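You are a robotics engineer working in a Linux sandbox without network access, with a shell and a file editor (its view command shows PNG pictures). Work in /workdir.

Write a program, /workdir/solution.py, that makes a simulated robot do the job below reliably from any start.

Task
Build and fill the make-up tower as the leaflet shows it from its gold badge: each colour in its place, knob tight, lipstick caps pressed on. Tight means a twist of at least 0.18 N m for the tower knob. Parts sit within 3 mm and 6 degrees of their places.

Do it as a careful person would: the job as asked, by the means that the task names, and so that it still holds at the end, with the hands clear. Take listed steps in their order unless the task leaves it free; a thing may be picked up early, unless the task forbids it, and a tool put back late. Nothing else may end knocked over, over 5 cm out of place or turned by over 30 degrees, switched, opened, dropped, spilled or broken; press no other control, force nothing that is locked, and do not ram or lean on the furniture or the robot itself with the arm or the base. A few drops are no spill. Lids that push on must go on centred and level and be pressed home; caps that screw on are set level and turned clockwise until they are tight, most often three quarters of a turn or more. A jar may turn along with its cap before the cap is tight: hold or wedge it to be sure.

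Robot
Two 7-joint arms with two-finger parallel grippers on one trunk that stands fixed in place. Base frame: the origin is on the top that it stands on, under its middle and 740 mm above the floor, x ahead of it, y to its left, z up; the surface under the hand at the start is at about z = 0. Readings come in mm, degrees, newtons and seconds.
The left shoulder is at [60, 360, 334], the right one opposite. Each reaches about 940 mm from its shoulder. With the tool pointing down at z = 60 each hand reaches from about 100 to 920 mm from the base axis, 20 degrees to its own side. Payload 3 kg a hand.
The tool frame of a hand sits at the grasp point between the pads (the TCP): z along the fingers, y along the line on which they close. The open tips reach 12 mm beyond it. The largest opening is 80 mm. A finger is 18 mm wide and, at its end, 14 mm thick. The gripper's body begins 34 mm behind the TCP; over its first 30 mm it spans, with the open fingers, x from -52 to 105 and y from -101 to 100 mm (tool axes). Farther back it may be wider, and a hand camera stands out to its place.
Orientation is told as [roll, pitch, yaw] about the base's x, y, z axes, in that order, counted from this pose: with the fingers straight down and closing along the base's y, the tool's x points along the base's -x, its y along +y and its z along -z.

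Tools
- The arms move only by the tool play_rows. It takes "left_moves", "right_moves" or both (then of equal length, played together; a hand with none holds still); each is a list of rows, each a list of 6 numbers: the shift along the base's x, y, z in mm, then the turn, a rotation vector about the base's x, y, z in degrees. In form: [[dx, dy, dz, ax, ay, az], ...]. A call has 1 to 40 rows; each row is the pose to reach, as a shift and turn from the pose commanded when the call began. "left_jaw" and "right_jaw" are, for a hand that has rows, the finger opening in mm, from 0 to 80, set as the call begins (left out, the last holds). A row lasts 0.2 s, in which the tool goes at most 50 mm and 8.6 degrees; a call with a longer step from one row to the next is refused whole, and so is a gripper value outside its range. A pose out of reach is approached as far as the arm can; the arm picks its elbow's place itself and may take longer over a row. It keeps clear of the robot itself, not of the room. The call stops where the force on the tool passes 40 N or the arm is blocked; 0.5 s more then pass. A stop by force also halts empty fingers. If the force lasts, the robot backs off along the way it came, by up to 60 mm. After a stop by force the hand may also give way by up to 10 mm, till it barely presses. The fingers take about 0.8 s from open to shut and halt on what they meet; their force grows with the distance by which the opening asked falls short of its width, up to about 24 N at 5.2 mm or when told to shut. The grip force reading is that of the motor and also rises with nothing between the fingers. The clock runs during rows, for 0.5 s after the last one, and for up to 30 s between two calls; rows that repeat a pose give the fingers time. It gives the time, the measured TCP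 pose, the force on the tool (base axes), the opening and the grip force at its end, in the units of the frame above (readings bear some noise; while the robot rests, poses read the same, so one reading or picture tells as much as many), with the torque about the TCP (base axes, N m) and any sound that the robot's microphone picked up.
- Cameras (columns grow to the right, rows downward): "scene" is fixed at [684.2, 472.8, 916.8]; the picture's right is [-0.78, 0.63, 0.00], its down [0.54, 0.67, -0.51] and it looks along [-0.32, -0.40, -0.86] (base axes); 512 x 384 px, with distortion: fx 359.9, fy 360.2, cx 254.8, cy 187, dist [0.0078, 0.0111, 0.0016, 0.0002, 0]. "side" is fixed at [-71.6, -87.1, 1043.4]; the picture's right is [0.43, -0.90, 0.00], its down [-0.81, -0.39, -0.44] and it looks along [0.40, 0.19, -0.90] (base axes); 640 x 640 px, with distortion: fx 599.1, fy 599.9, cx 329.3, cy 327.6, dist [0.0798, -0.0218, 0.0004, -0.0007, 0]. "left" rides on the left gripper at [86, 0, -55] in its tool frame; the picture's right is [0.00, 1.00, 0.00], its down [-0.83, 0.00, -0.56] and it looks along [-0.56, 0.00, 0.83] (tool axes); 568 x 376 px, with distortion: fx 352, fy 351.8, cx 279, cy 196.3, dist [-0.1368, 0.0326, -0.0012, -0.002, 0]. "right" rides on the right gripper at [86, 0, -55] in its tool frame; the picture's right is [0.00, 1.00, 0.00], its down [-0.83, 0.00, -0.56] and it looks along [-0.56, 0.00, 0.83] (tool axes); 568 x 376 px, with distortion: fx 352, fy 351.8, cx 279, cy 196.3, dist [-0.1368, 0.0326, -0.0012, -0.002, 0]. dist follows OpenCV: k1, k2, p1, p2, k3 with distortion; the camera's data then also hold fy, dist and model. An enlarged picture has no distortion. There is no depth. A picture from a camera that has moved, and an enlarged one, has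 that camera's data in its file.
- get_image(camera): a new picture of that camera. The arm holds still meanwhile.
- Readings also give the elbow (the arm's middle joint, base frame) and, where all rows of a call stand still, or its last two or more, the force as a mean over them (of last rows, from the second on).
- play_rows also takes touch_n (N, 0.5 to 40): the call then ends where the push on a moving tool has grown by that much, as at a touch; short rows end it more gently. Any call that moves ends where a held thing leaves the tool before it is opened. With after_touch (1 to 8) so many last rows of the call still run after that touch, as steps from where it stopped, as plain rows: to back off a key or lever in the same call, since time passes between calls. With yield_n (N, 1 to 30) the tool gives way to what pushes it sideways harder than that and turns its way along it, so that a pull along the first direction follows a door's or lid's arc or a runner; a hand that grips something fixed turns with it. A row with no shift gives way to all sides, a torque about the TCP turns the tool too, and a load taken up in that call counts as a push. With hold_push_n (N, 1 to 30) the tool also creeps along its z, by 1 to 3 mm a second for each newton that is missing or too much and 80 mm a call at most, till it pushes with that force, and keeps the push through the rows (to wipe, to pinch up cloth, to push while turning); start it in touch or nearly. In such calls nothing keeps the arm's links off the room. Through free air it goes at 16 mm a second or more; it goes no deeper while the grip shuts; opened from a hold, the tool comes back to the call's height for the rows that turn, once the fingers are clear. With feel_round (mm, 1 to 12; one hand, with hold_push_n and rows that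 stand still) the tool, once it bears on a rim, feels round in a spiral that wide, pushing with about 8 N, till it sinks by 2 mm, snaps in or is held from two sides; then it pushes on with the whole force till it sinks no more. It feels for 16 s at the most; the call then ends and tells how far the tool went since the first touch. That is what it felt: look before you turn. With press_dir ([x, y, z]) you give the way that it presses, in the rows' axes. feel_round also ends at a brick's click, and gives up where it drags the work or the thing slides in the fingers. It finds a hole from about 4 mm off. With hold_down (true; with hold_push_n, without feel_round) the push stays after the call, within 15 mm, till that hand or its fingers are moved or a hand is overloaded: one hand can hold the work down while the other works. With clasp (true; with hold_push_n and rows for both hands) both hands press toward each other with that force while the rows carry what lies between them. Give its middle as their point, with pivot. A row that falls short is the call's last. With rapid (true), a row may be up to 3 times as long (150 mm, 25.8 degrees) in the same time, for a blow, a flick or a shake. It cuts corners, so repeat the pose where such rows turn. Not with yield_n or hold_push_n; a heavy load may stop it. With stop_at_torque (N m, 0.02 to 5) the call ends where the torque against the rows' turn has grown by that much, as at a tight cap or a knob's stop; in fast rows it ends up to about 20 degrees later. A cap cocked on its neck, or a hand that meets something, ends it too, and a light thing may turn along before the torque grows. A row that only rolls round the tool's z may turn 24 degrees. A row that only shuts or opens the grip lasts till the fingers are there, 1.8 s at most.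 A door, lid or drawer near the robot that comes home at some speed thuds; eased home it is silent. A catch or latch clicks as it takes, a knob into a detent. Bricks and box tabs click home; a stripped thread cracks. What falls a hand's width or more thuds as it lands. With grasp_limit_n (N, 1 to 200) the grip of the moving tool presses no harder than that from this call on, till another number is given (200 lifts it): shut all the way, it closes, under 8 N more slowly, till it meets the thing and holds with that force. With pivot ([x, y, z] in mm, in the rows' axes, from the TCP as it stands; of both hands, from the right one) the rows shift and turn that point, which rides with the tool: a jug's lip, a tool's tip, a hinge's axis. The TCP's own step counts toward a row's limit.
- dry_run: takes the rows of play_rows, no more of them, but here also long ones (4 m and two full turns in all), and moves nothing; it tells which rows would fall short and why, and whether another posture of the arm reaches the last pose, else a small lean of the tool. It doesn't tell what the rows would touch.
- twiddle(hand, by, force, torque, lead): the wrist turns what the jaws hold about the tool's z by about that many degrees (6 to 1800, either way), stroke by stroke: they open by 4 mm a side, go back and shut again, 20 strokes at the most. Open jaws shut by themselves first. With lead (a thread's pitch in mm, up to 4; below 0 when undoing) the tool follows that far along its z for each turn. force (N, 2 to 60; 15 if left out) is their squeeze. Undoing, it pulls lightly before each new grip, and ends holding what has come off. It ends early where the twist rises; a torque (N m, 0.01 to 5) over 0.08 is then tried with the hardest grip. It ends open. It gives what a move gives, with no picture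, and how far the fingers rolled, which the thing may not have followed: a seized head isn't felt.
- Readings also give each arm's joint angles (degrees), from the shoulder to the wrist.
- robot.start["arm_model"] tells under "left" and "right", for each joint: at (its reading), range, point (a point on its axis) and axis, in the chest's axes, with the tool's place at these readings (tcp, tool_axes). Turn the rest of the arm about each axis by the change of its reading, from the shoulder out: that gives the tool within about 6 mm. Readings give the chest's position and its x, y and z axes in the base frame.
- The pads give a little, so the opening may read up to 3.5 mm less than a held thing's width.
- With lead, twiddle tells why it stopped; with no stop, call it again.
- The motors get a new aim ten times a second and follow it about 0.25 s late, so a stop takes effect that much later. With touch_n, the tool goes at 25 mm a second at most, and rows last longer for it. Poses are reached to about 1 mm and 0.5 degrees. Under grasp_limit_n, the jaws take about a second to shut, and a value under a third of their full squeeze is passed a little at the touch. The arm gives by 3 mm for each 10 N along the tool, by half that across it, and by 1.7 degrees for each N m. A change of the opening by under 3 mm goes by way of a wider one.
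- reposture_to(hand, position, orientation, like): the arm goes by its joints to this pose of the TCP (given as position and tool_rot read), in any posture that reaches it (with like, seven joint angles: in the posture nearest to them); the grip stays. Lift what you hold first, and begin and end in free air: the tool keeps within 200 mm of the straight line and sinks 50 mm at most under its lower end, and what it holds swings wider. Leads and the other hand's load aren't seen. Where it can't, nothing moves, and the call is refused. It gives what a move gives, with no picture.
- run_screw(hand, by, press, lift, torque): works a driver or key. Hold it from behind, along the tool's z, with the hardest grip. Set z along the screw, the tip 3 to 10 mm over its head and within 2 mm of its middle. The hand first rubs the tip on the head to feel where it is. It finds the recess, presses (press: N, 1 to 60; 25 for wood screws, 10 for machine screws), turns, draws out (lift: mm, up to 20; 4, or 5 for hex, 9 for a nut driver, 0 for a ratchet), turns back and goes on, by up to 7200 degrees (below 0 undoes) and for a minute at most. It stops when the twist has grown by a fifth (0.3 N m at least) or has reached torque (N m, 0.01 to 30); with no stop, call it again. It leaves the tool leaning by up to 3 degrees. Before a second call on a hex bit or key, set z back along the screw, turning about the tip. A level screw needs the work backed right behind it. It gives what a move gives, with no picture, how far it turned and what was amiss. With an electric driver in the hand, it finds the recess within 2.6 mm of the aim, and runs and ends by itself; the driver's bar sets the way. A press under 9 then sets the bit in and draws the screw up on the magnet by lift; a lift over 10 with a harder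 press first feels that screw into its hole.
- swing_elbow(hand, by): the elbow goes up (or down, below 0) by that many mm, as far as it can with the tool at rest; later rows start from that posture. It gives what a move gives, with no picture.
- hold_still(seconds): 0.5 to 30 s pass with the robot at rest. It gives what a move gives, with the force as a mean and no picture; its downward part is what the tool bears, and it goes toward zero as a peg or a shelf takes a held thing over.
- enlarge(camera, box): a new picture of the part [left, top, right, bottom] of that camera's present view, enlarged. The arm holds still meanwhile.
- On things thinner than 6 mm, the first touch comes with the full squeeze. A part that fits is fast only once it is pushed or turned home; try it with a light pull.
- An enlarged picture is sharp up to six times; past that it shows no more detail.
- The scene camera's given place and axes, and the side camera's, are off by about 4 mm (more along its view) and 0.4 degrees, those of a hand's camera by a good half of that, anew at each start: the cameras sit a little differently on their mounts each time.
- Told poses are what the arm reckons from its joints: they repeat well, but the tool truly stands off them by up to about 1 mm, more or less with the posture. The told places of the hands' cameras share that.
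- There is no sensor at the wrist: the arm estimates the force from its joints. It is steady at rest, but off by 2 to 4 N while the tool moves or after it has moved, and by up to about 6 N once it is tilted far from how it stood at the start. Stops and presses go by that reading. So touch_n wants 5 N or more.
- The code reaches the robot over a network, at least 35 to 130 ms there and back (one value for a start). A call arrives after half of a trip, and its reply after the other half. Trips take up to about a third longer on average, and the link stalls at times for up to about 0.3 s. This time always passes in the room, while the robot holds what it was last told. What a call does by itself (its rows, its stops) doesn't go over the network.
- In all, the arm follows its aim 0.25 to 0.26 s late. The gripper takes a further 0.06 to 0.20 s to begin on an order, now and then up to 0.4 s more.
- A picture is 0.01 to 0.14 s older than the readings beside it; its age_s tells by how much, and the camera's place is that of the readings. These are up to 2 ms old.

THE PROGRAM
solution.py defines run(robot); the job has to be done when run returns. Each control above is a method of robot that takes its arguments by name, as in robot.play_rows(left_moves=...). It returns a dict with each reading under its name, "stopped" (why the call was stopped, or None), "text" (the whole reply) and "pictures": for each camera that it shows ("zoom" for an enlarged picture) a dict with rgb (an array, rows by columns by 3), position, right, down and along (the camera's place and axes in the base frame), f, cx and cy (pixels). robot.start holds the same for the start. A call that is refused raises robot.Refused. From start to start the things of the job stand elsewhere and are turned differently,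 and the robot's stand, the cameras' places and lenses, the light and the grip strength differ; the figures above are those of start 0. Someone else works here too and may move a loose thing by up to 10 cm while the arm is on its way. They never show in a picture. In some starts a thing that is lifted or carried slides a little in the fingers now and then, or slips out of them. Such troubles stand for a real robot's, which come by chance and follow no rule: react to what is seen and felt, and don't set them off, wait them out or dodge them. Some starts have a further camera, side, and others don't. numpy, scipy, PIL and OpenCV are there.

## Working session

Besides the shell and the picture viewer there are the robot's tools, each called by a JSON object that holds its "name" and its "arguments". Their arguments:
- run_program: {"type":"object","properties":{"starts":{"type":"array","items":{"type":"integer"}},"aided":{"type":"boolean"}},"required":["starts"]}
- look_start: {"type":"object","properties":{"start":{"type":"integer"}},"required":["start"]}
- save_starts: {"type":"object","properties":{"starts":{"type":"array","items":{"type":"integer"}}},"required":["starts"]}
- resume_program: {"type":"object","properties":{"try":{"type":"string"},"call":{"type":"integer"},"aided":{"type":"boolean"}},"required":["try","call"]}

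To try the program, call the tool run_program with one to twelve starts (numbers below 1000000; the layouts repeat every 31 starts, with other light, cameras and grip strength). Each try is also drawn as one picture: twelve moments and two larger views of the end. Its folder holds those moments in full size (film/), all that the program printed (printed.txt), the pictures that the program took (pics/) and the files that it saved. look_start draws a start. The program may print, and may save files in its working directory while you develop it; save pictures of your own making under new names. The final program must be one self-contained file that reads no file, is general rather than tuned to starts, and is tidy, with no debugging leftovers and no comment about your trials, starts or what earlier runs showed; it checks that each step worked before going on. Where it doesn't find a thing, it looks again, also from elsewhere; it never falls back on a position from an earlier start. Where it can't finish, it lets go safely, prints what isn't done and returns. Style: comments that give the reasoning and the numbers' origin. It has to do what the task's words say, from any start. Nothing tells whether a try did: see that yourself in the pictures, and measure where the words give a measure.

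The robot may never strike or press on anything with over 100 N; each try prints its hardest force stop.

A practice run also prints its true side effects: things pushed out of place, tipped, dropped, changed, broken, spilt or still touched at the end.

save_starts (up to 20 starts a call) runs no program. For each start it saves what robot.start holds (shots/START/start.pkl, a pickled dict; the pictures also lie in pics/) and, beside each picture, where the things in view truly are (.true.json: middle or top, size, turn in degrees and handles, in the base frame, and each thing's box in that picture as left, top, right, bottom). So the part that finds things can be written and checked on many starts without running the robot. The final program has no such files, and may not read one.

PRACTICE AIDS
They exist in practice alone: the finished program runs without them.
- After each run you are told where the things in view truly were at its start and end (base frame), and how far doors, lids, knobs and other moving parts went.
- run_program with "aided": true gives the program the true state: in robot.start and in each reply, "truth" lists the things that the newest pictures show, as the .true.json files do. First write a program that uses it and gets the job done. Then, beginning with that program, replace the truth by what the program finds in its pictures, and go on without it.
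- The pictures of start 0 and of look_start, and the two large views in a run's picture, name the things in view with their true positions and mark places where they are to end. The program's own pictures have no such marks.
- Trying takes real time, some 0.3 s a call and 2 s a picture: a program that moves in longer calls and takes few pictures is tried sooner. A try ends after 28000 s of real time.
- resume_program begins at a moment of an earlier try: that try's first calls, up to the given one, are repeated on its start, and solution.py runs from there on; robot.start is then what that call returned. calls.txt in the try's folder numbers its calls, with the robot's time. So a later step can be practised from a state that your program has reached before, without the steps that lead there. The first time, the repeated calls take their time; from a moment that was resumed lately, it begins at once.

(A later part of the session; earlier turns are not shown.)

View /workdir/dev/m.png

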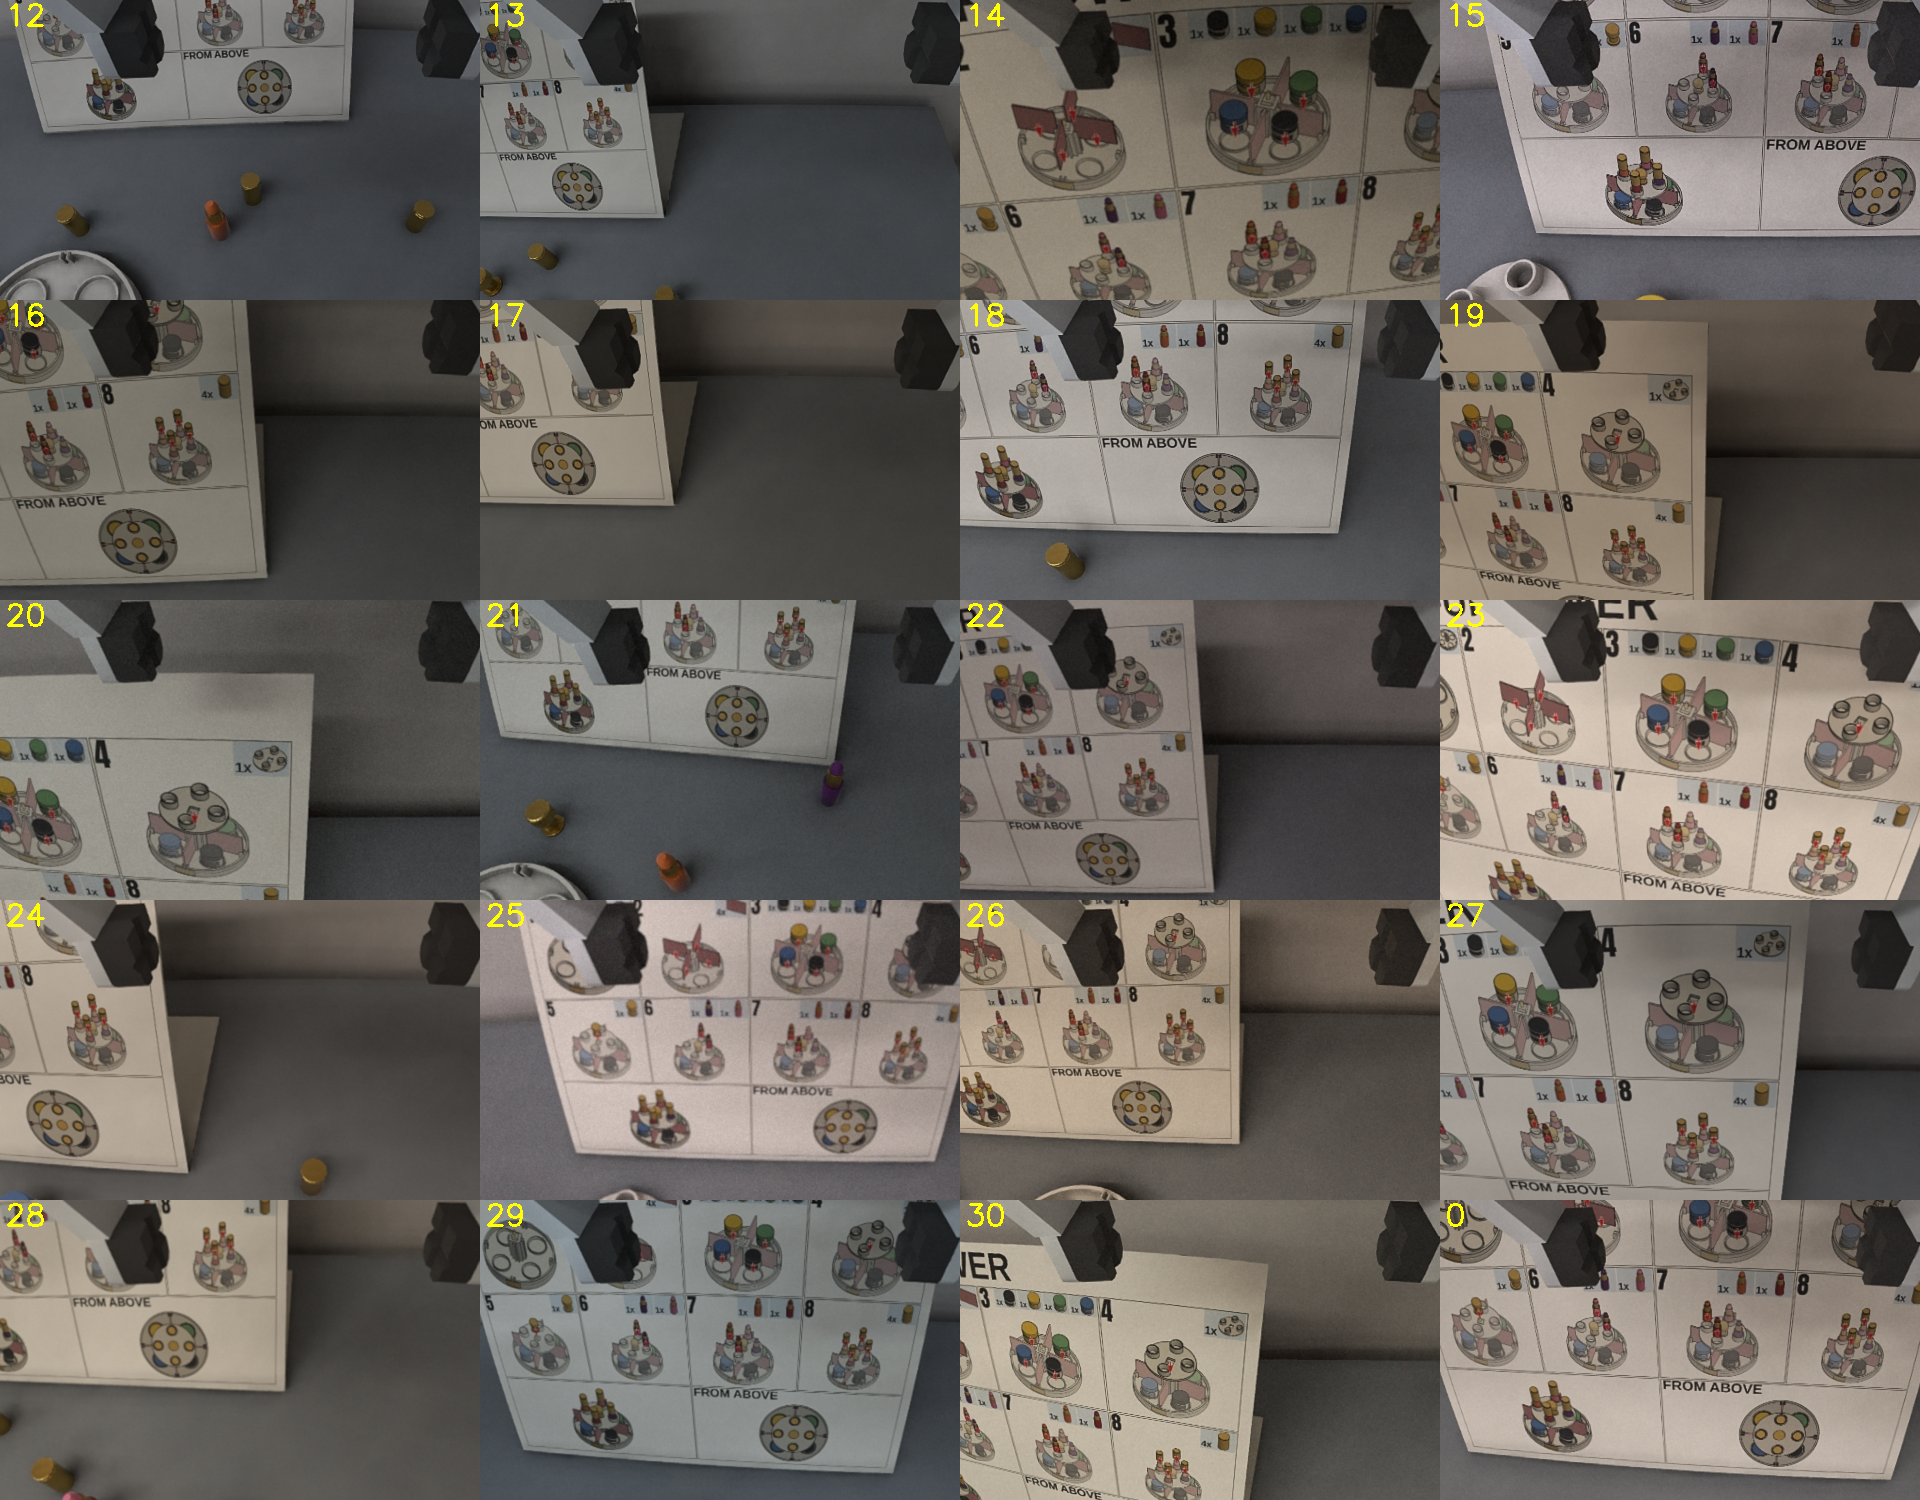

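```bash
cd /workdir; cat > dev/lib0.py <<'E'
import numpy as np, json, pickle, time, os
from scipy.spatial.transform import Rotation as Rot
R0=np.diag([-1.,1,-1])
CAM=np.array([86.,0,-55]); ALONG=np.array([-.5618,0,.8273])
def toolR(rpy): return Rot.from_euler('xyz',rpy,degrees=True).as_matrix()@R0
class X:
    def __init__(s,robot):
        s.robot=robot; s.r=robot.start; s.log=[]
        s.cmd={h:s.pose(h) for h in ('left','right')}
    def pose(s,h): return np.array(s.r[h+'_position']),toolR(s.r[h+'_tool_rot'])
    def show(s,h,tag=''):
        r=s.r; p,R=s.pose(h); c,Rc=s.cmd[h]
        print(tag,'t',r['time'],h,r[h+'_position'],r[h+'_tool_rot'],'err',np.round(p-c,1),np.round(Rot.from_matrix(R@Rc.T).as_rotvec(degrees=True),1),'F',r[h+'_force'],r[h+'_ft_torque'],'w',r[h+'_width'],r[h+'_finger_force'],r['stopped'])
    def go(s,h,p,R,jaw=None,step=40,hold=0,**kw):
        if np.shape(R)==(3,): R=toolR(R)
        p=np.array(p,float); p0,Ra=s.cmd[h]
        d=p-p0; rv=Rot.from_matrix(R@Ra.T).as_rotvec(degrees=True)
        n=int(max(np.linalg.norm(d)/step,np.linalg.norm(rv)/8))+1
        rows=[[*(d*(i+1)/n),*(rv*(i+1)/n)] for i in range(n)]; rows+=[rows[-1]]*hold
        kw[h+'_moves']=[[float(x) for x in r] for r in rows]
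        if jaw is not None: kw[h+'_jaw']=jaw
        s.r=s.robot.play_rows(**kw); s.cmd[h]=(p,R)
        s.show(h,'go')
        if s.r['stopped']: print(s.r['text']); s.cmd[h]=s.pose(h)
    def view(s,h,P,d,yaw,pitch=0,**kw):
        R=toolR([0,pitch,yaw]); c=np.array(P)-d*R@ALONG
        s.go(h,c-R@CAM,R,**kw)
    def pic(s,h,tag,zoom=None,at=None):
        if zoom is None: p=s.robot.get_image(camera=h)['pictures'][h]
        else:
            u,v=at if at is not None else (279,196)
            w,hh=284/zoom,188/zoom
            u=np.clip(u,w,568-w); v=np.clip(v,hh,376-hh)
            p=s.robot.enlarge(camera=h,box=[float(u-w),float(v-hh),float(u+w),float(v+hh)])['pictures']['zoom']
        s.log.append(dict(tag=tag,hand=h,pic=p,read={k:v for k,v in s.r.items() if k not in('pictures','text')}))
        return p
    def save(s): pickle.dump(s.log,open('log.pkl','wb'))
E
cat dev/lib0.py - > solution.py <<'E'
def run(robot):
    print(os.getcwd(), os.path.exists('/workdir/dev'), os.cpu_count())
    x=X(robot)
    x.go('left',[400,400,350],[0,0,0])
    B=[350,0,25]
    for yaw in (0,45,90,135):
        x.view('right',B,300,yaw); x.pic('right',f'base{yaw}',1.6)
        x.r=robot.hold_still(seconds=1); x.show('right','still')
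    x.view('right',B,300,90,34); x.pic('right','basetop',1.6)
    x.pic('right','basetopz',5)
    x.view('right',[350,0,45],300,0,-30); x.pic('right','baseside',1.7); x.pic('right','basesidez',3.5)
    x.pic('right','basesidez2',6,(279,160))
    x.view('right',[475,-279,32],220,0,-25);x.pic('right','lip',3)
    x.view('right',[475,-279,32],260,0,0);x.pic('right','lip',4)
    x.view('right',[198,-360,20],300,-90,0)
    x.go('right',[400,-300,300],[0,0,0])
    x.pic('right','over')
    x.view('left',[478,206,10],260,0,0); x.pic('left','tray',2)
    x.view('left',[478,206,10],260,-90,34); x.pic('left','traytop',2)
    x.view('left',[478,206,10],260,-60,-25); x.pic('left','trayside',2.5)
    x.view('left',[208,161,25],260,-100,0); x.pic('left','fins',2)
    x.view('left',[208,161,25],260,-145,0); x.pic('left','fins2',2)
    x.view('left',[477,349,15],220,0,-25); x.pic('left','pot',4)
    x.view('left',[534,40,15],220,-60,-25); x.pic('left','cap',4)
    x.save()
E
```

```text
(no output)
```

{"name": "run_program", "arguments": {"starts": [1]}}

```text
start 1: the program ran to its end; ended at 49 s after 41 calls; force stops 0; side effects: none; picture: runs/004_start1/film.png
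truly, at the start (base frame, mm): make-up tower base middle [350.0, 0.0, 45.0], turned -90.0 degrees; divider fin middle [158.0, 170.0, 32.0], turned -100.0 degrees; blue night cream pot middle [224.0, -56.0, 17.0], turned -101.0 degrees; red lipstick middle [453.0, -189.0, 32.0], turned -50.0 degrees; divider fin middle [191.0, 164.0, 32.0], turned -100.0 degrees; green clay mask pot middle [374.0, 445.0, 17.0], turned 105.0 degrees; pink lipstick middle [404.0, -330.0, 32.0], turned -176.0 degrees; divider fin middle [225.0, 158.0, 32.0], turned -100.0 degrees; yellow lip butter pot middle [308.0, 312.0, 17.0], turned -83.0 degrees; purple lipstick middle [215.0, -130.0, 32.0], turned 76.0 degrees; divider fin middle [258.0, 152.0, 32.0], turned -100.0 degrees; black eye gel pot middle [477.0, 349.0, 17.0], turned -138.0 degrees; orange lipstick middle [475.0, -279.0, 32.0], turned -17.0 degrees; lipstick tray middle [478.0, 206.0, 11.0], turned -91.0 degrees; gold lipstick cap middle [534.0, 40.0, 19.0], turned -117.0 degrees; gold lipstick cap middle [198.0, -360.0, 19.0], turned 40.0 degrees
truly, at the end (base frame, mm): make-up tower base middle [350.0, 0.0, 45.0], turned -90.0 degrees; divider fin middle [158.0, 170.0, 32.0], turned -100.0 degrees; blue night cream pot middle [224.0, -56.0, 17.0], turned -101.0 degrees; red lipstick middle [453.0, -189.0, 32.0], turned -50.0 degrees; divider fin middle [191.0, 164.0, 32.0], turned -100.0 degrees; green clay mask pot middle [374.0, 445.0, 17.0], turned 105.0 degrees; pink lipstick middle [404.0, -330.0, 32.0], turned -176.0 degrees; divider fin middle [225.0, 158.0, 32.0], turned -100.0 degrees; yellow lip butter pot middle [308.0, 312.0, 17.0], turned -83.0 degrees; purple lipstick middle [215.0, -130.0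, 32.0], turned 76.0 degrees; divider fin middle [258.0, 152.0, 32.0], turned -100.0 degrees; black eye gel pot middle [477.0, 349.0, 17.0], turned -138.0 degrees; orange lipstick middle [475.0, -279.0, 32.0], turned -17.0 degrees; lipstick tray middle [478.0, 206.0, 11.0], turned -91.0 degrees; gold lipstick cap middle [534.0, 40.0, 19.0], turned -117.0 degrees; gold lipstick cap middle [198.0, -360.0, 19.0], turned 40.0 degrees
4] [0.2 0.1 0.1] F [-1.3, -0.1, 2.7] [0.05, -0.29, -0.02] w 79.9 0.0 None
still t 12.7 right [349.8, -82.8, 218.5] [0.0, -0.1, 89.9] err [-0.2 -0.3  0.3] [ 0.1 -0.  -0.1] F [-1.1, -0.1, 2.8] [-0.04, -0.2, 0.01] w 79.9 0.1 None
go t 14.4 right [408.8, -59.0, 218.3] [0.1, -0.1, 135.3] err [ 0.4 -0.6  0.1] [-0.   0.1  0.3] F [1.1, 1.5, 0.8] [-0.14, -0.12, 0.07] w 79.9 0.1 None
still t 16.0 right [408.5, -58.8, 218.1] [0.0, 0.0, 135.1] err [ 0.1 -0.4 -0.1] [0.  0.  0.1] F [1.1, 1.3, 1.2] [0.0, -0.13, 0.04] w 79.9 0.0 None
go t 17.9 right [349.5, 39.6, 232.0] [0.0, 34.1, 89.9] err [-0.5 -0.   0.7] [-0.1  0.  -0.1] F [-1.2, 0.5, 1.7] [0.28, -0.19, -0.05] w 79.9 0.1 None
go t 21.4 right [181.5, 0.1, 171.4] [0.1, -30.4, -0.2] err [-0.4  0.1  0.4] [ 0.1 -0.4 -0.1] F [1.3, -0.1, 0.7] [0.22, 0.25, 0.19] w 79.9 0.0 None
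go t 25.9 right [387.3, -279.1, 131.7] [0.0, -25.0, 0.2] err [ 0.  -0.1  0.5] [ 0.  -0.   0.2] F [0.3, 3.1, 1.9] [-0.26, 0.06, -0.04] w 79.9 0.0 None
go t 27.3 right [415.0, -279.3, 192.8] [0.0, 0.1, 0.3] err [ 0.1 -0.3  0.7] [-0.   0.1  0.3] F [-0.5, 1.2, 1.5] [-0.14, -0.33, -0.03] w 79.9 0.1 None
go t 29.4 right [291.1, -278.0, 204.1] [0.1, -0.3, -51.5] err [93.1 -0.5 -9.1] [-0.3 -0.2 38.5] F [-0.1, 1.9, 2.3] [0.06, -0.13, 0.12] w 79.9 0.0 None
go t 30.1 right [292.4, -277.9, 204.1] [0.0, -0.1, -50.8] err [-107.6   22.1  -95.9] [ -0.   -0.1 -50.8] F [0.4, 1.6, 2.5] [-0.05, -0.03, 0.05] w 79.9 0.1 None
go t 32.1 left [417.8, 205.4, 170.2] [0.2, 0.1, 0.0] err [-0.1 -0.6  0.1] [ 0.2  0.1 -0. ] F [-0.5, -0.8, 0.9] [0.09, -0.15, 0.09] w 79.9 0.0 None
go t 35.2 left [478.6, 166.0, 176.1] [-0.2, 34.1, -90.2] err [ 0.6 -0.3 -0.2] [ 0.1  0.2 -0.1] F [0.8, -2.3, 2.6] [0.14, 0.0, 0.06] w 79.9 0.0 None
go t 37.6 left [416.9, 311.3, 129.9] [0.2, -24.9, -60.2] err [-0.  -0.4  0.2] [ 0.2 -0.1 -0.1] F [1.1, -0.3, 2.7] [0.13, 0.01, 0.09] w 79.9 0.0 None
go t 40.0 left [337.7, 275.1, 151.6] [2.2, -15.2, -76.6] err [119.3  54.9 -33.5] [-15.2  -2.7  23.6] F [0.0, -0.5, 0.5] [-0.01, -0.19, 0.12] w 79.9 0.1 None
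go t 41.8 left [376.3, 250.2, 151.1] [2.1, -15.1, -121.9] err [119.1  54.7 -34. ] [-12.5   8.9  23.2] F [0.2, -1.0, 1.6] [0.19, 0.01, -0.22] w 79.9 0.1 None
go t 46.2 left [507.9, 404.3, 80.0] [-10.3, -37.6, 29.2] err [118.6  55.3 -34.2] [ -5.4 -14.5  23.7] F [0.4, 0.0, 2.1] [0.02, 0.15, 0.11] w 79.9 0.1 None
go t 48.4 left [608.9, 170.3, 80.9] [-9.7, -37.3, -31.2] err [118.8  54.3 -33.3] [-14.7  -2.7  23.6] F [-0.2, -0.2, 2.6] [0.23, 0.14, -0.01] w 79.9 0.0 None
```

```bash
cd /workdir; ls runs/004_start1; head -12 runs/004_start1/printed.txt; cat > dev/mk.py <<'E'
import pickle,sys,cv2,numpy as np
def mont(ims,n=3,out='dev/m.png',s=1):
    h=max(i.shape[0] for i in ims); w=max(i.shape[1] for i in ims)
    P=[]
    for i in ims:
        z=np.zeros((h,w,3),np.uint8); z[:i.shape[0],:i.shape[1]]=i; P.append(z)
    while len(P)%n: P.append(np.zeros((h,w,3),np.uint8))
    m=np.vstack([np.hstack(P[i:i+n]) for i in range(0,len(P),n)])
    if s!=1: m=cv2.resize(m,None,fx=s,fy=s,interpolation=cv2.INTER_CUBIC if s>1 else cv2.INTER_AREA)
    cv2.imwrite(out,m[...,::-1])
if __name__=='__main__':
    L=pickle.load(open(sys.argv[1],'rb')); idx=eval(sys.argv[2]) if len(sys.argv)>2 else range(len(L))
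    ims=[]
    for i in idx:
        im=L[i]['pic']['rgb'].copy(); cv2.putText(im,f"{i} {L[i]['tag']}",(3,15),0,.5,(255,255,0),1); ims.append(im)
    mont(ims,int(sys.argv[3]) if len(sys.argv)>3 else 3, s=float(sys.argv[4]) if len(sys.argv)>4 else 1)
E
python3 dev/mk.py runs/004_start1/log.pkl 'range(15)'
```

```text
calls.txt
film
film.png
log.pkl
pics
printed.txt
solution.py
/workdir/runs/004_start1 True 2
go t 1.6 left [399.9, 399.9, 349.5] [-0.2, -0.1, -0.1] err [-0.1 -0.1 -0.5] [-0.2 -0.1 -0.1] F [-0.1, -0.4, 2.0] [0.11, 0.0, 0.07] w 79.9 0.1 None
go t 4.3 right [266.7, -0.1, 217.9] [-0.1, -0.1, -0.2] err [-0.8 -0.1 -0.3] [-0.1 -0.1 -0.2] F [1.3, -0.3, 3.5] [0.26, 0.1, 0.04] w 79.9 0.1 None
still t 5.9 right [267.0, -0.7, 218.2] [0.0, 0.0, -0.1] err [-0.5 -0.7  0. ] [ 0.   0.  -0.1] F [0.7, 0.1, 2.1] [0.16, 0.09, 0.05] w 79.9 0.0 None
go t 7.7 right [291.2, -59.2, 218.1] [0.1, -0.2, 45.2] err [-0.4 -0.8 -0.1] [ 0.2 -0.1  0.2] F [-2.0, 0.4, 0.8] [0.0, -0.32, 0.17] w 79.9 0.1 None
still t 9.3 right [291.3, -58.5, 218.4] [0.0, -0.1, 45.0] err [-0.3 -0.1  0.2] [ 0.1 -0.1 -0. ] F [-1.9, 0.5, 1.3] [-0.01, -0.3, 0.13] w 79.9 0.1 None
go t 11.1 right [349.6, -82.6, 218.6] [0.1, -0.2, 90.1] err [-0.4 -0.1  0.4] [0.2 0.1 0.1] F [-1.3, -0.1, 2.7] [0.05, -0.29, -0.02] w 79.9 0.0 None
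still t 12.7 right [349.8, -82.8, 218.5] [0.0, -0.1, 89.9] err [-0.2 -0.3  0.3] [ 0.1 -0.  -0.1] F [-1.1, -0.1, 2.8] [-0.04, -0.2, 0.01] w 79.9 0.1 None
go t 14.4 right [408.8, -59.0, 218.3] [0.1, -0.1, 135.3] err [ 0.4 -0.6  0.1] [-0.   0.1  0.3] F [1.1, 1.5, 0.8] [-0.14, -0.12, 0.07] w 79.9 0.1 None
still t 16.0 right [408.5, -58.8, 218.1] [0.0, 0.0, 135.1] err [ 0.1 -0.4 -0.1] [0.  0.  0.1] F [1.1, 1.3, 1.2] [0.0, -0.13, 0.04] w 79.9 0.0 None
go t 17.9 right [349.5, 39.6, 232.0] [0.0, 34.1, 89.9] err [-0.5 -0.   0.7] [-0.1  0.  -0.1] F [-1.2, 0.5, 1.7] [0.28, -0.19, -0.05] w 79.9 0.1 None
go t 21.4 right [181.5, 0.1, 171.4] [0.1, -30.4, -0.2] err [-0.4  0.1  0.4] [ 0.1 -0.4 -0.1] F [1.3, -0.1, 0.7] [0.22, 0.25, 0.19] w 79.9 0.0 None
```

View /workdir/dev/m.png

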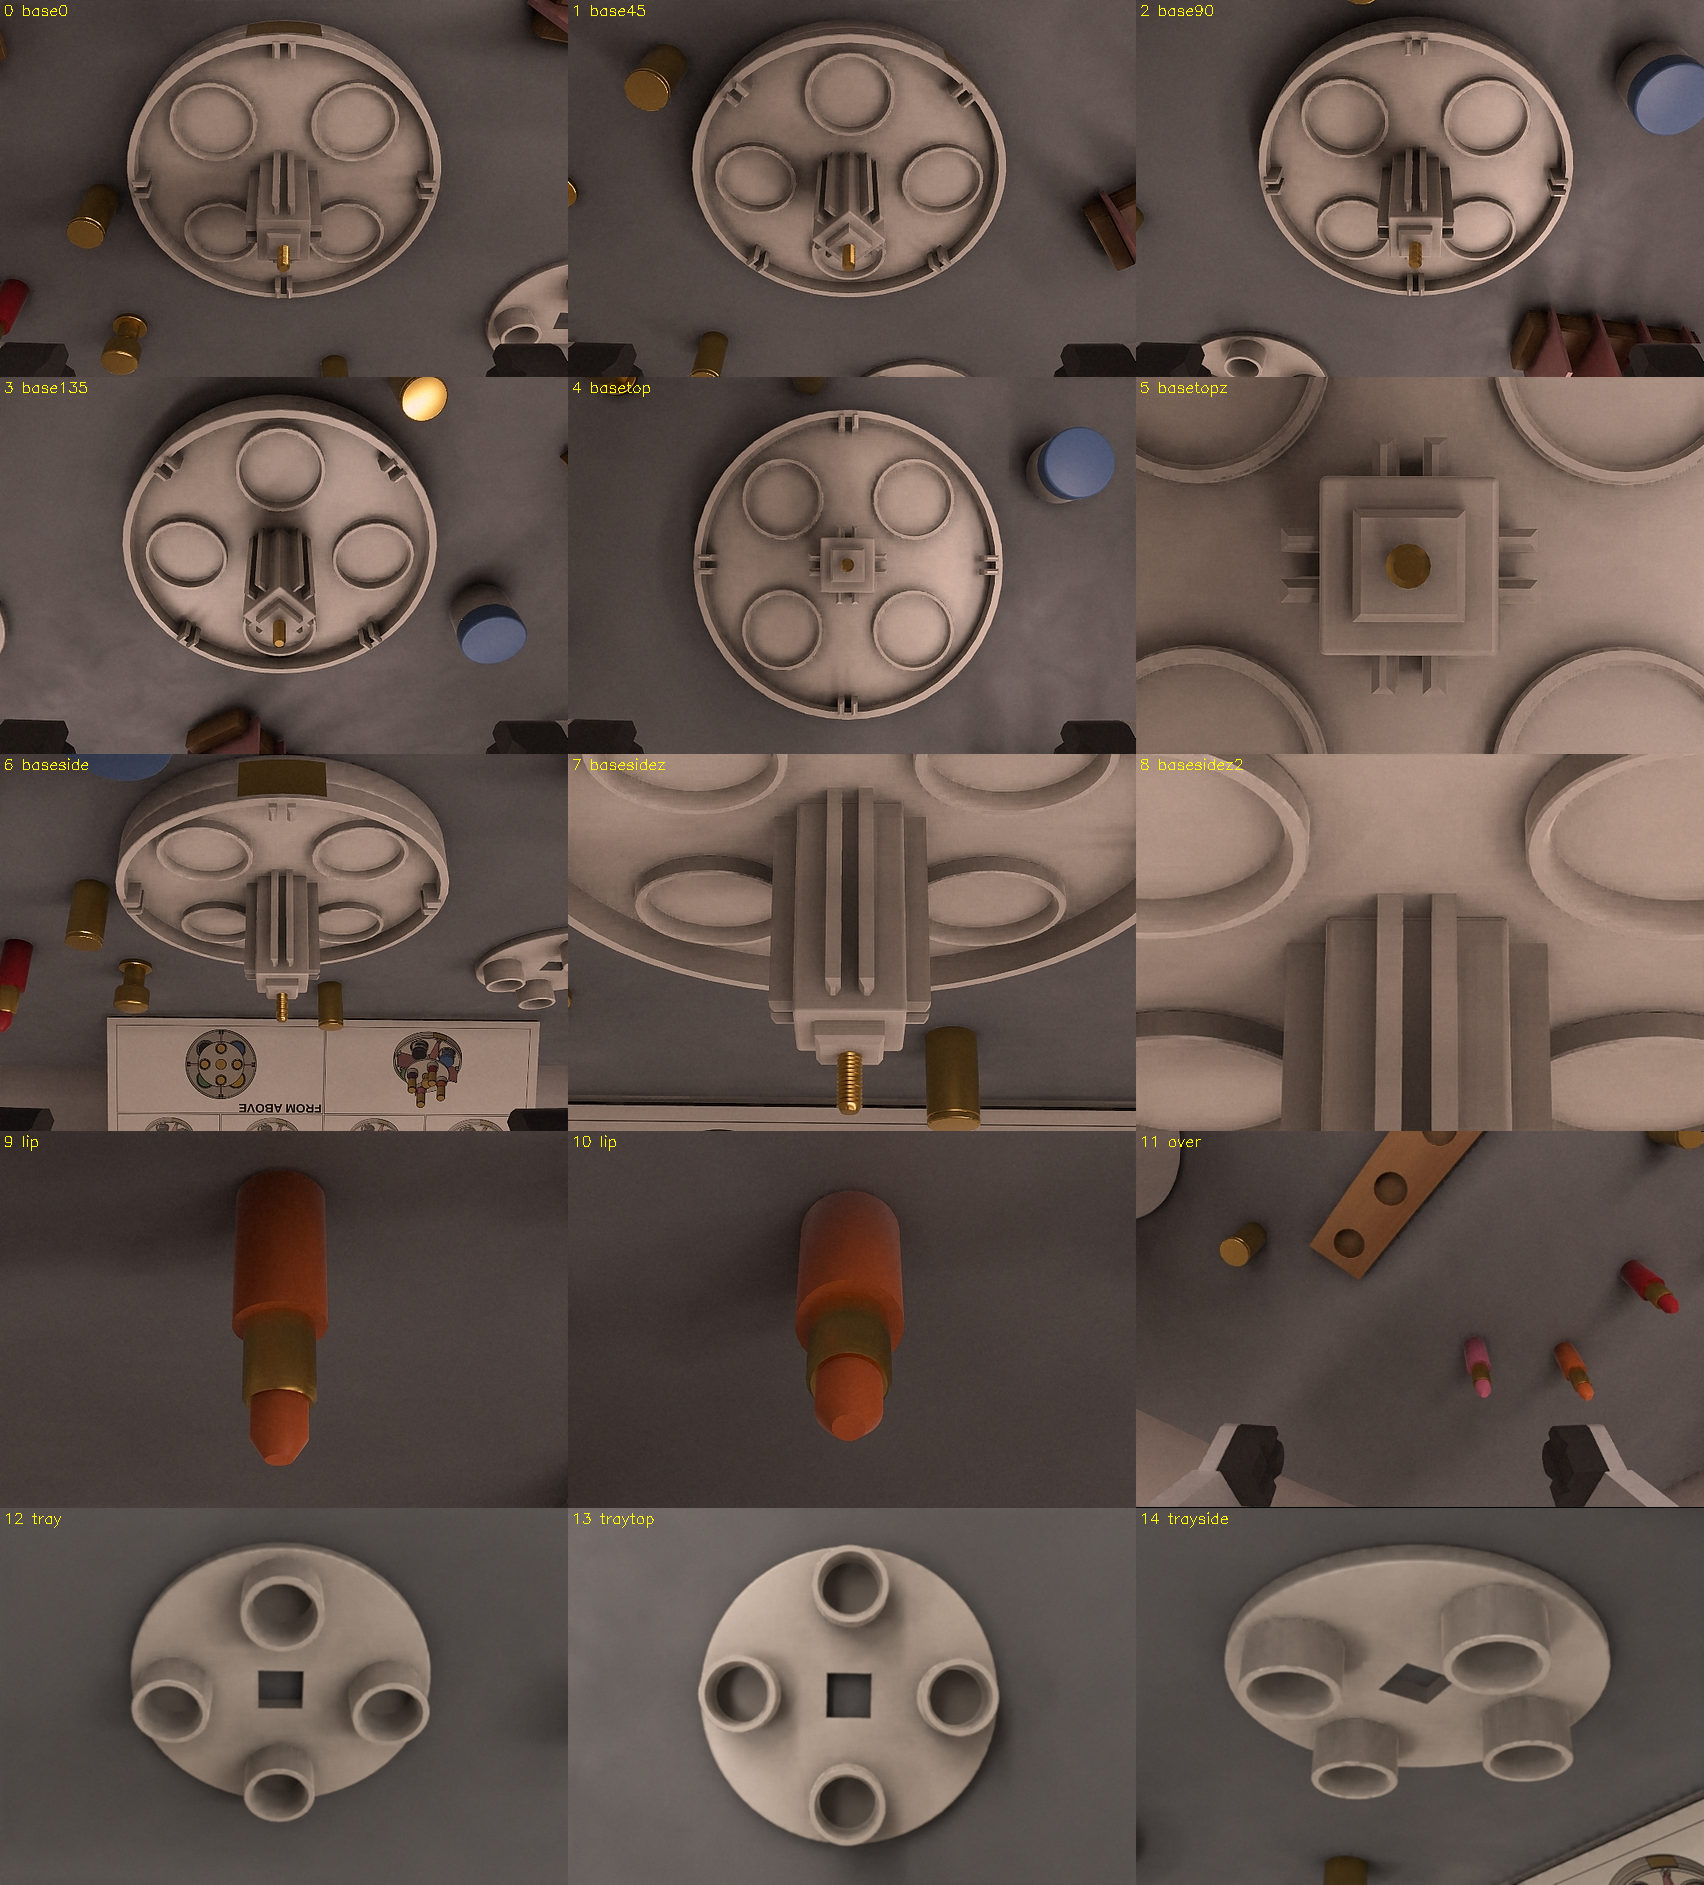

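```bash
cd /workdir; python3 - <<'E'
import json,glob,collections,numpy as np
S=collections.defaultdict(set); hard=[]
for s in range(31):
    T={}
    for f in glob.glob(f'shots/{s}/pics/*.true.json'):
        for t in json.load(open(f))['things']:
            S[t['name']].add((tuple(t['size']),tuple(t['foot_top_z']),t['tilt'])); T[(t['name'],tuple(t['centre']))]=t
    for (n,c),t in T.items():
        dl=np.hypot(c[0]-60,c[1]-360); dr=np.hypot(c[0]-60,c[1]+360)
        if (min(dl,dr)<270 and max(dl,dr)>740) or c[0]<110: hard.append((s,n,c[:2],round(dl),round(dr)))
for k,v in S.items(): print(k,v)
for h in hard: print(h)
E
cat > solution.py <<'E'
import sys; sys.path.insert(0,'/workdir/dev')
from lib0 import *
def run(robot):
    x=X(robot)
    x.go('left',[420,300,300],[0,0,0])
    x.go('right',[420,-250,250],[0,0,0])
    def dry(h,p,rpy):
        p0,Ra=x.cmd[h]; R=toolR(rpy); rv=Rot.from_matrix(R@Ra.T).as_rotvec(degrees=True); d=np.array(p)-p0
        t=time.time()
        r=robot.dry_run(**{h+'_moves':[[*map(float,d+[0,0,100]),*map(float,rv)],[*map(float,d),*map(float,rv)]]})
        print(h,p,rpy,round(time.time()-t,2),{k:v for k,v in r.items()})
    for yaw in (0,90,180,-90):
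        dry('right',[198,-360,30],[0,0,yaw])
    for yaw in (0,90,-90,-160):
        dry('right',[115,-507,30],[0,0,yaw])
    dry('left',[198,-360,30],[0,0,-90])
    dry('left',[-71,-64,30],[0,0,-90])
    dry('right',[-71,-64,30],[0,0,90])
    dry('right',[36,206,30],[0,0,90])
    dry('right',[36,206,30],[0,0,180])
    dry('left',[36,206,30],[0,0,-90])
    dry('left',[36,206,30],[0,0,90])
    # look at the other gripper
    x.go('left',[420,150,230],[0,0,0])
    x.view('right',[400,150,290],330,90,-50); x.pic('right','grip',1.0); x.pic('right','grip',2.0)
    x.go('left',[420,150,230],[0,0,90],jaw=30); x.pic('right','grip2',1.0); x.pic('right','grip2',3,(279,130))
    x.go('left',[420,150,230],[0,0,-90],jaw=0); x.pic('right','grip3',1.0)
    x.go('left',[420,300,300],[0,0,0],jaw=80)
    x.view('right',[0,0,150],450,150,-20); x.pic('right','pole')
    x.view('right',[208,161,30],260,125,-15); x.pic('right','fins',2)
    x.view('right',[208,161,30],260,80,0); x.pic('right','fins',2)
    x.view('right',[208,161,30],260,80,34); x.pic('right','fins',2)
    x.view('right',[224,-56,17],240,130,-25); x.pic('right','pot',4)
    x.view('right',[534,40,17],240,40,-25); x.pic('right','cap',4)
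    x.view('right',[490,-90,17],240,40,-25); x.pic('right','knob',3)
    x.save()
E
```

```text
make-up tower base {((174.0, 174.0, 90.0), (0.0, 90.0), 0)}
divider fin {((68.0, 3.0, 55.0), (4.0, 59.0), 0)}
blue night cream pot {((39.0, 39.0, 33.0), (0.0, 33.0), 0)}
red lipstick {((20.0, 20.0, 64.0), (0.0, 64.0), 0)}
green clay mask pot {((39.0, 39.0, 33.0), (0.0, 33.0), 0)}
pink lipstick {((20.0, 20.0, 64.0), (0.0, 64.0), 0)}
yellow lip butter pot {((39.0, 39.0, 33.0), (0.0, 33.0), 0)}
purple lipstick {((20.0, 20.0, 64.0), (0.0, 64.0), 0)}
orange lipstick {((20.0, 20.0, 64.0), (0.0, 64.0), 0)}
lipstick tray {((113.0, 113.0, 22.0), (0.0, 22.0), 0)}
gold lipstick cap {((21.0, 21.0, 37.0), (0.0, 37.0), 0)}
black eye gel pot {((39.0, 39.0, 33.0), (0.0, 33.0), 0)}
(0, 'purple lipstick', (326.0, -337.0), 746, 267)
(2, 'yellow lip butter pot', (36.0, 206.0), 156, 567)
(3, 'divider fin', (246.0, 384.0), 188, 767)
(3, 'divider fin', (280.0, 390.0), 222, 782)
(3, 'green clay mask pot', (158.0, 469.0), 147, 835)
(3, 'divider fin', (313.0, 395.0), 255, 796)
(4, 'green clay mask pot', (233.0, 388.0), 175, 768)
(4, 'purple lipstick', (300.0, -434.0), 829, 251)
(6, 'lipstick tray', (269.0, 388.0), 211, 777)
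(7, 'blue night cream pot', (24.0, -198.0), 559, 166)
(7, 'green clay mask pot', (58.0, 131.0), 229, 491)
(7, 'black eye gel pot', (-71.0, -64.0), 444, 324)
(7, 'gold lipstick cap', (222.0, -417.0), 794, 172)
(8, 'blue night cream pot', (264.0, 478.0), 236, 862)
(8, 'yellow lip butter pot', (96.0, 154.0), 209, 515)
(8, 'black eye gel pot', (213.0, 407.0), 160, 782)
(9, 'purple lipstick', (161.0, -458.0), 824, 141)
(10, 'gold lipstick cap', (200.0, -455.0), 827, 169)
(12, 'purple lipstick', (115.0, -507.0), 869, 157)
(12, 'black eye gel pot', (107.0, -41.0), 404, 322)
(13, 'red lipstick', (316.0, -422.0), 823, 263)
(14, 'green clay mask pot', (195.0, 370.0), 135, 742)
(15, 'divider fin', (212.0, 378.0), 153, 753)
(15, 'divider fin', (246.0, 380.0), 187, 763)
(15, 'divider fin', (280.0, 381.0), 221, 773)
(15, 'divider fin', (314.0, 382.0), 255, 784)
(16, 'purple lipstick', (101.0, -102.0), 464, 261)
(17, 'green clay mask pot', (103.0, 126.0), 238, 488)
(17, 'purple lipstick', (154.0, -472.0), 837, 146)
(18, 'green clay mask pot', (71.0, 103.0), 257, 463)
(19, 'blue night cream pot', (143.0, 457.0), 128, 821)
(19, 'green clay mask pot', (231.0, 415.0), 180, 794)
(20, 'black eye gel pot', (185.0, 482.0), 175, 851)
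(20, 'orange lipstick', (102.0, -128.0), 490, 236)
(22, 'black eye gel pot', (162.0, 448.0), 135, 814)
(23, 'divider fin', (290.0, 438.0), 243, 830)
(23, 'blue night cream pot', (122.0, 483.0), 138, 845)
(23, 'red lipstick', (76.0, -19.0), 379, 341)
(23, 'divider fin', (321.0, 424.0), 269, 826)
(23, 'green clay mask pot', (222.0, 387.0), 164, 764)
(24, 'green clay mask pot', (226.0, 388.0), 168, 766)
(25, 'blue night cream pot', (36.0, 181.0), 181, 542)
(25, 'black eye gel pot', (242.0, 429.0), 195, 810)
(25, 'gold lipstick cap', (103.0, -116.0), 478, 248)
(26, 'green clay mask pot', (92.0, 191.0), 172, 552)
(26, 'purple lipstick', (98.0, -184.0), 545, 180)
(27, 'green clay mask pot', (278.0, 503.0), 261, 890)
(27, 'black eye gel pot', (328.0, 362.0), 268, 770)
(28, 'green clay mask pot', (283.0, 376.0), 224, 769)
(28, 'yellow lip butter pot', (108.0, 148.0), 217, 510)
(29, 'divider fin', (283.0, 367.0), 223, 760)
(29, 'divider fin', (311.0, 349.0), 251, 752)
(29, 'green clay mask pot', (170.0, 471.0), 156, 838)
(29, 'pink lipstick', (103.0, -10.0), 372, 353)
(29, 'gold lipstick cap', (105.0, -150.0), 512, 215)
```

{"name": "run_program", "arguments": {"starts": [1]}}

```text
start 1: the program ran to its end; ended at 37 s after 41 calls; force stops 0; side effects: none; picture: runs/005_start1/film.png
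truly, at the start (base frame, mm): make-up tower base middle [350.0, 0.0, 45.0], turned -90.0 degrees; divider fin middle [158.0, 170.0, 32.0], turned -100.0 degrees; blue night cream pot middle [224.0, -56.0, 17.0], turned -101.0 degrees; red lipstick middle [453.0, -189.0, 32.0], turned -50.0 degrees; divider fin middle [191.0, 164.0, 32.0], turned -100.0 degrees; green clay mask pot middle [374.0, 445.0, 17.0], turned 105.0 degrees; pink lipstick middle [404.0, -330.0, 32.0], turned -176.0 degrees; divider fin middle [225.0, 158.0, 32.0], turned -100.0 degrees; yellow lip butter pot middle [308.0, 312.0, 17.0], turned -83.0 degrees; purple lipstick middle [215.0, -130.0, 32.0], turned 76.0 degrees; divider fin middle [258.0, 152.0, 32.0], turned -100.0 degrees; black eye gel pot middle [477.0, 349.0, 17.0], turned -138.0 degrees; orange lipstick middle [475.0, -279.0, 32.0], turned -17.0 degrees; lipstick tray middle [478.0, 206.0, 11.0], turned -91.0 degrees; gold lipstick cap middle [534.0, 40.0, 19.0], turned -117.0 degrees; gold lipstick cap middle [198.0, -360.0, 19.0], turned 40.0 degrees
truly, at the end (base frame, mm): make-up tower base middle [355.0, 57.0, 45.0], turned -91.0 degrees; divider fin middle [158.0, 170.0, 32.0], turned -100.0 degrees; blue night cream pot middle [224.0, -56.0, 17.0], turned -101.0 degrees; red lipstick middle [453.0, -189.0, 32.0], turned -50.0 degrees; divider fin middle [191.0, 164.0, 32.0], turned -100.0 degrees; green clay mask pot middle [374.0, 445.0, 17.0], turned 105.0 degrees; pink lipstick middle [404.0, -330.0, 32.0], turned -176.0 degrees; divider fin middle [225.0, 158.0, 32.0], turned -100.0 degrees; yellow lip butter pot middle [308.0, 312.0, 17.0], turned -83.0 degrees; purple lipstick middle [215.0, -130.0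, 32.0], turned 76.0 degrees; divider fin middle [258.0, 152.0, 32.0], turned -100.0 degrees; black eye gel pot middle [477.0, 349.0, 17.0], turned -138.0 degrees; orange lipstick middle [475.0, -279.0, 32.0], turned -17.0 degrees; lipstick tray middle [478.0, 206.0, 11.0], turned -91.0 degrees; gold lipstick cap middle [534.0, 40.0, 19.0], turned -117.0 degrees; gold lipstick cap middle [198.0, -360.0, 19.0], turned 40.0 degrees
.0 mm and 54.0 degrees; no clear posture reaches the last pose from here)', 'left hand would fall short': 'row 1, 2 (row 1: joint 2, 4 at its end (1 is at the shoulder); short by 259.0 mm and 54.0 degrees; no clear posture reaches the last pose from here)', 'pictures': {}}
left [36, 206, 30] [0, 0, 90] 0.41 {'stopped': None, 'text': 'left hand would fall short: row 1, 2 (row 1: joint 2, 4 at its end (1 is at the shoulder); short by 259.0 mm and 54.0 degrees; another posture of the arm reaches the last pose)', 'left hand would fall short': 'row 1, 2 (row 1: joint 2, 4 at its end (1 is at the shoulder); short by 259.0 mm and 54.0 degrees; another posture of the arm reaches the last pose)', 'pictures': {}}
go t 5.4 left [419.9, 149.5, 229.0] [0.2, 0.1, 0.0] err [-0.1 -0.5 -1. ] [ 0.2  0.1 -0. ] F [0.8, -0.3, 1.1] [0.08, 0.03, 0.01] w 79.9 0.1 None
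go t 8.6 right [399.5, -81.5, 353.9] [0.1, -49.9, 89.9] err [-0.5 -0.6 -0.1] [-0.1  0.1 -0. ] F [2.1, 1.8, 2.9] [-0.26, -0.19, -0.01] w 79.9 0.0 None
go t 11.6 left [419.8, 149.5, 229.4] [0.2, -0.1, 90.2] err [-0.2 -0.5 -0.6] [0.1 0.2 0.2] F [0.7, -0.4, 1.9] [0.06, -0.02, -0.04] w 30.2 0.0 None
go t 16.9 left [419.9, 149.3, 229.5] [-0.2, 0.0, -90.2] err [-0.1 -0.7 -0.5] [ 0.   0.2 -0.2] F [0.0, -0.5, 1.5] [0.12, 0.04, 0.1] w 0.0 26.4 None
go t 19.9 left [420.6, 300.0, 300.1] [-0.2, 0.1, 0.1] err [0.6 0.  0.1] [-0.2  0.1  0.1] F [0.3, -1.3, 2.4] [0.09, 0.0, -0.01] w 79.4 0.1 None
go t 22.3 right [229.6, -133.4, 391.3] [0.0, -19.7, 149.7] err [-0.1 -0.8  0.2] [-0.2 -0.3 -0.3] F [-0.1, 3.1, 0.6] [-0.18, -0.31, -0.07] w 79.9 0.1 None
go t 24.5 right [264.7, 79.3, 169.4] [0.0, -14.9, 125.2] err [-0.3 -0.2  0.3] [-0.1 -0.1  0.2] F [0.4, 2.3, 2.3] [-0.31, -0.24, 0.07] w 79.9 0.0 None
go t 26.3 right [197.2, 101.7, 189.8] [-0.1, -0.1, 79.7] err [-0.4 -0.1 -0.3] [ 0.1 -0.1 -0.3] F [0.5, 2.1, 1.3] [-0.04, -0.09, -0.07] w 79.9 0.0 None
go t 29.2 right [214.9, 200.3, 196.8] [0.2, 34.2, 80.1] err [0.  0.2 0.5] [-0.2  0.2 -0. ] F [0.0, 0.5, 2.6] [0.26, -0.19, 0.02] w 79.9 0.0 None
go t 32.0 right [290.6, -136.4, 126.7] [-0.4, -25.1, 130.1] err [-0.8 -0.   0.2] [ 0.3 -0.2 -0.1] F [-1.0, 1.6, 2.6] [-0.2, -0.25, -0.03] w 79.9 0.1 None
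go t 35.2 right [453.6, -26.6, 126.3] [0.1, -24.8, 39.8] err [-0.   0.8 -0.2] [-0.1  0.2 -0.2] F [-0.3, 2.9, 0.9] [-0.21, -0.12, -0.02] w 79.9 0.1 None
go t 36.8 right [409.5, -156.9, 127.4] [0.1, -25.1, 39.9] err [-0.1  0.5  0.9] [ 0.1 -0.  -0.1] F [-0.3, 1.8, 1.4] [0.07, -0.15, 0.09] w 79.9 0.1 None
```

```bash
cd /workdir; grep -v '^go' runs/005_start1/printed.txt | sed -E "s/\{'stopped': None, 'text': //; s/', '(left|right) hand would.*//" | cut -c1-330; python3 dev/mk.py runs/005_start1/log.pkl
```

```text
right [198, -360, 30] [0, 0, 0] 0.41 'right hand would fall short: row 1, 2 (row 1: joint 4 at its end (1 is at the shoulder); short by 136.0 mm and 0.0 degrees; no clear posture reaches the last pose from here)
right [198, -360, 30] [0, 0, 90] 0.52 "right hand would fall short: row 1, 2 (row 1: the arm would meet the robot's body; short by 145.0 mm and 47.0 degrees; no clear posture reaches the last pose from here)", 'right hand would fall short': "row 1, 2 (row 1: the arm would meet the robot's body; short by 145.0 mm and 47.0 degrees
right [198, -360, 30] [0, 0, 180] 0.72 "right hand would fall short: row 1, 2 (row 1: the arm would meet the robot's body; short by 135.0 mm and 89.0 degrees; no clear posture reaches the last pose from here; it does with the tool turned by [-21.0, 21.0, 0.0] degrees about the base axes)", 'right hand would fall short': "row 1, 
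right [198, -360, 30] [0, 0, -90] 0.45 "right hand would fall short: row 1, 2 (row 1: the arm would meet the robot's body; short by 136.0 mm and 44.0 degrees; no clear posture reaches the last pose from here)", 'right hand would fall short': "row 1, 2 (row 1: the arm would meet the robot's body; short by 136.0 mm and 44.0 degree
right [115, -507, 30] [0, 0, 0] 0.43 "right hand would fall short: row 1, 2 (row 1: the arm would meet the robot's body; short by 272.0 mm and 0.0 degrees; no clear posture reaches the last pose from here)", 'right hand would fall short': "row 1, 2 (row 1: the arm would meet the robot's body; short by 272.0 mm and 0.0 degrees; n
right [115, -507, 30] [0, 0, 90] 0.48 "right hand would fall short: row 1, 2 (row 1: the arm would meet the robot's body; short by 269.0 mm and 58.0 degrees; another posture of the arm reaches the last pose)", 'right hand would fall short': "row 1, 2 (row 1: the arm would meet the robot's body; short by 269.0 mm and 58.0 degrees
right [115, -507, 30] [0, 0, -90] 0.53 "right hand would fall short: row 1, 2 (row 1: the arm would meet the robot's body; short by 271.0 mm and 58.0 degrees; no clear posture reaches the last pose from here; it does with the tool turned by [30.0, 0.0, 0.0] degrees about the base axes)", 'right hand would fall short': "row 1, 2 
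right [115, -507, 30] [0, 0, -160] 0.65 "right hand would fall short: row 1, 2 (row 1: the arm would meet the robot's body; short by 271.0 mm and 104.0 degrees; no clear posture reaches the last pose from here)", 'right hand would fall short': "row 1, 2 (row 1: the arm would meet the robot's body; short by 271.0 mm and 104.0 deg
left [198, -360, 30] [0, 0, -90] 0.92 'left hand would fall short: row 1, 2 (row 1: the arm would meet the other arm; short by 276.0 mm and 35.0 degrees; no clear posture reaches the last pose from here)
left [-71, -64, 30] [0, 0, -90] 0.79 "left hand would fall short: row 1, 2 (row 1: the arm would meet the robot's body; short by 197.0 mm and 28.0 degrees; no clear posture reaches the last pose from here; it does with the tool turned by [15.0, 0.0, 0.0] degrees about the base axes)", 'left hand would fall short': "row 1, 2 (row
right [-71, -64, 30] [0, 0, 90] 0.42 'right hand would fall short: row 1, 2 (row 1: joint 2, 4 at its end (1 is at the shoulder); short by 314.0 mm and 52.0 degrees; another posture of the arm reaches the last pose)
right [36, 206, 30] [0, 0, 90] 0.72 'right hand would fall short: row 1, 2 (row 1: the arm would meet the other arm; short by 53.0 mm and 8.0 degrees; no clear posture reaches the last pose from here; it does with the tool turned by [0.0, -15.0, 0.0] degrees about the base axes)
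right [36, 206, 30] [0, 0, 180] 0.87 'right hand would fall short: row 1, 2 (row 1: the arm would meet the other arm; short by 53.0 mm and 16.0 degrees; no clear posture reaches the last pose from here)
left [36, 206, 30] [0, 0, -90] 0.44 'left hand would fall short: row 1, 2 (row 1: joint 2, 4 at its end (1 is at the shoulder); short by 259.0 mm and 54.0 degrees; no clear posture reaches the last pose from here)
left [36, 206, 30] [0, 0, 90] 0.41 'left hand would fall short: row 1, 2 (row 1: joint 2, 4 at its end (1 is at the shoulder); short by 259.0 mm and 54.0 degrees; another posture of the arm reaches the last pose)
```

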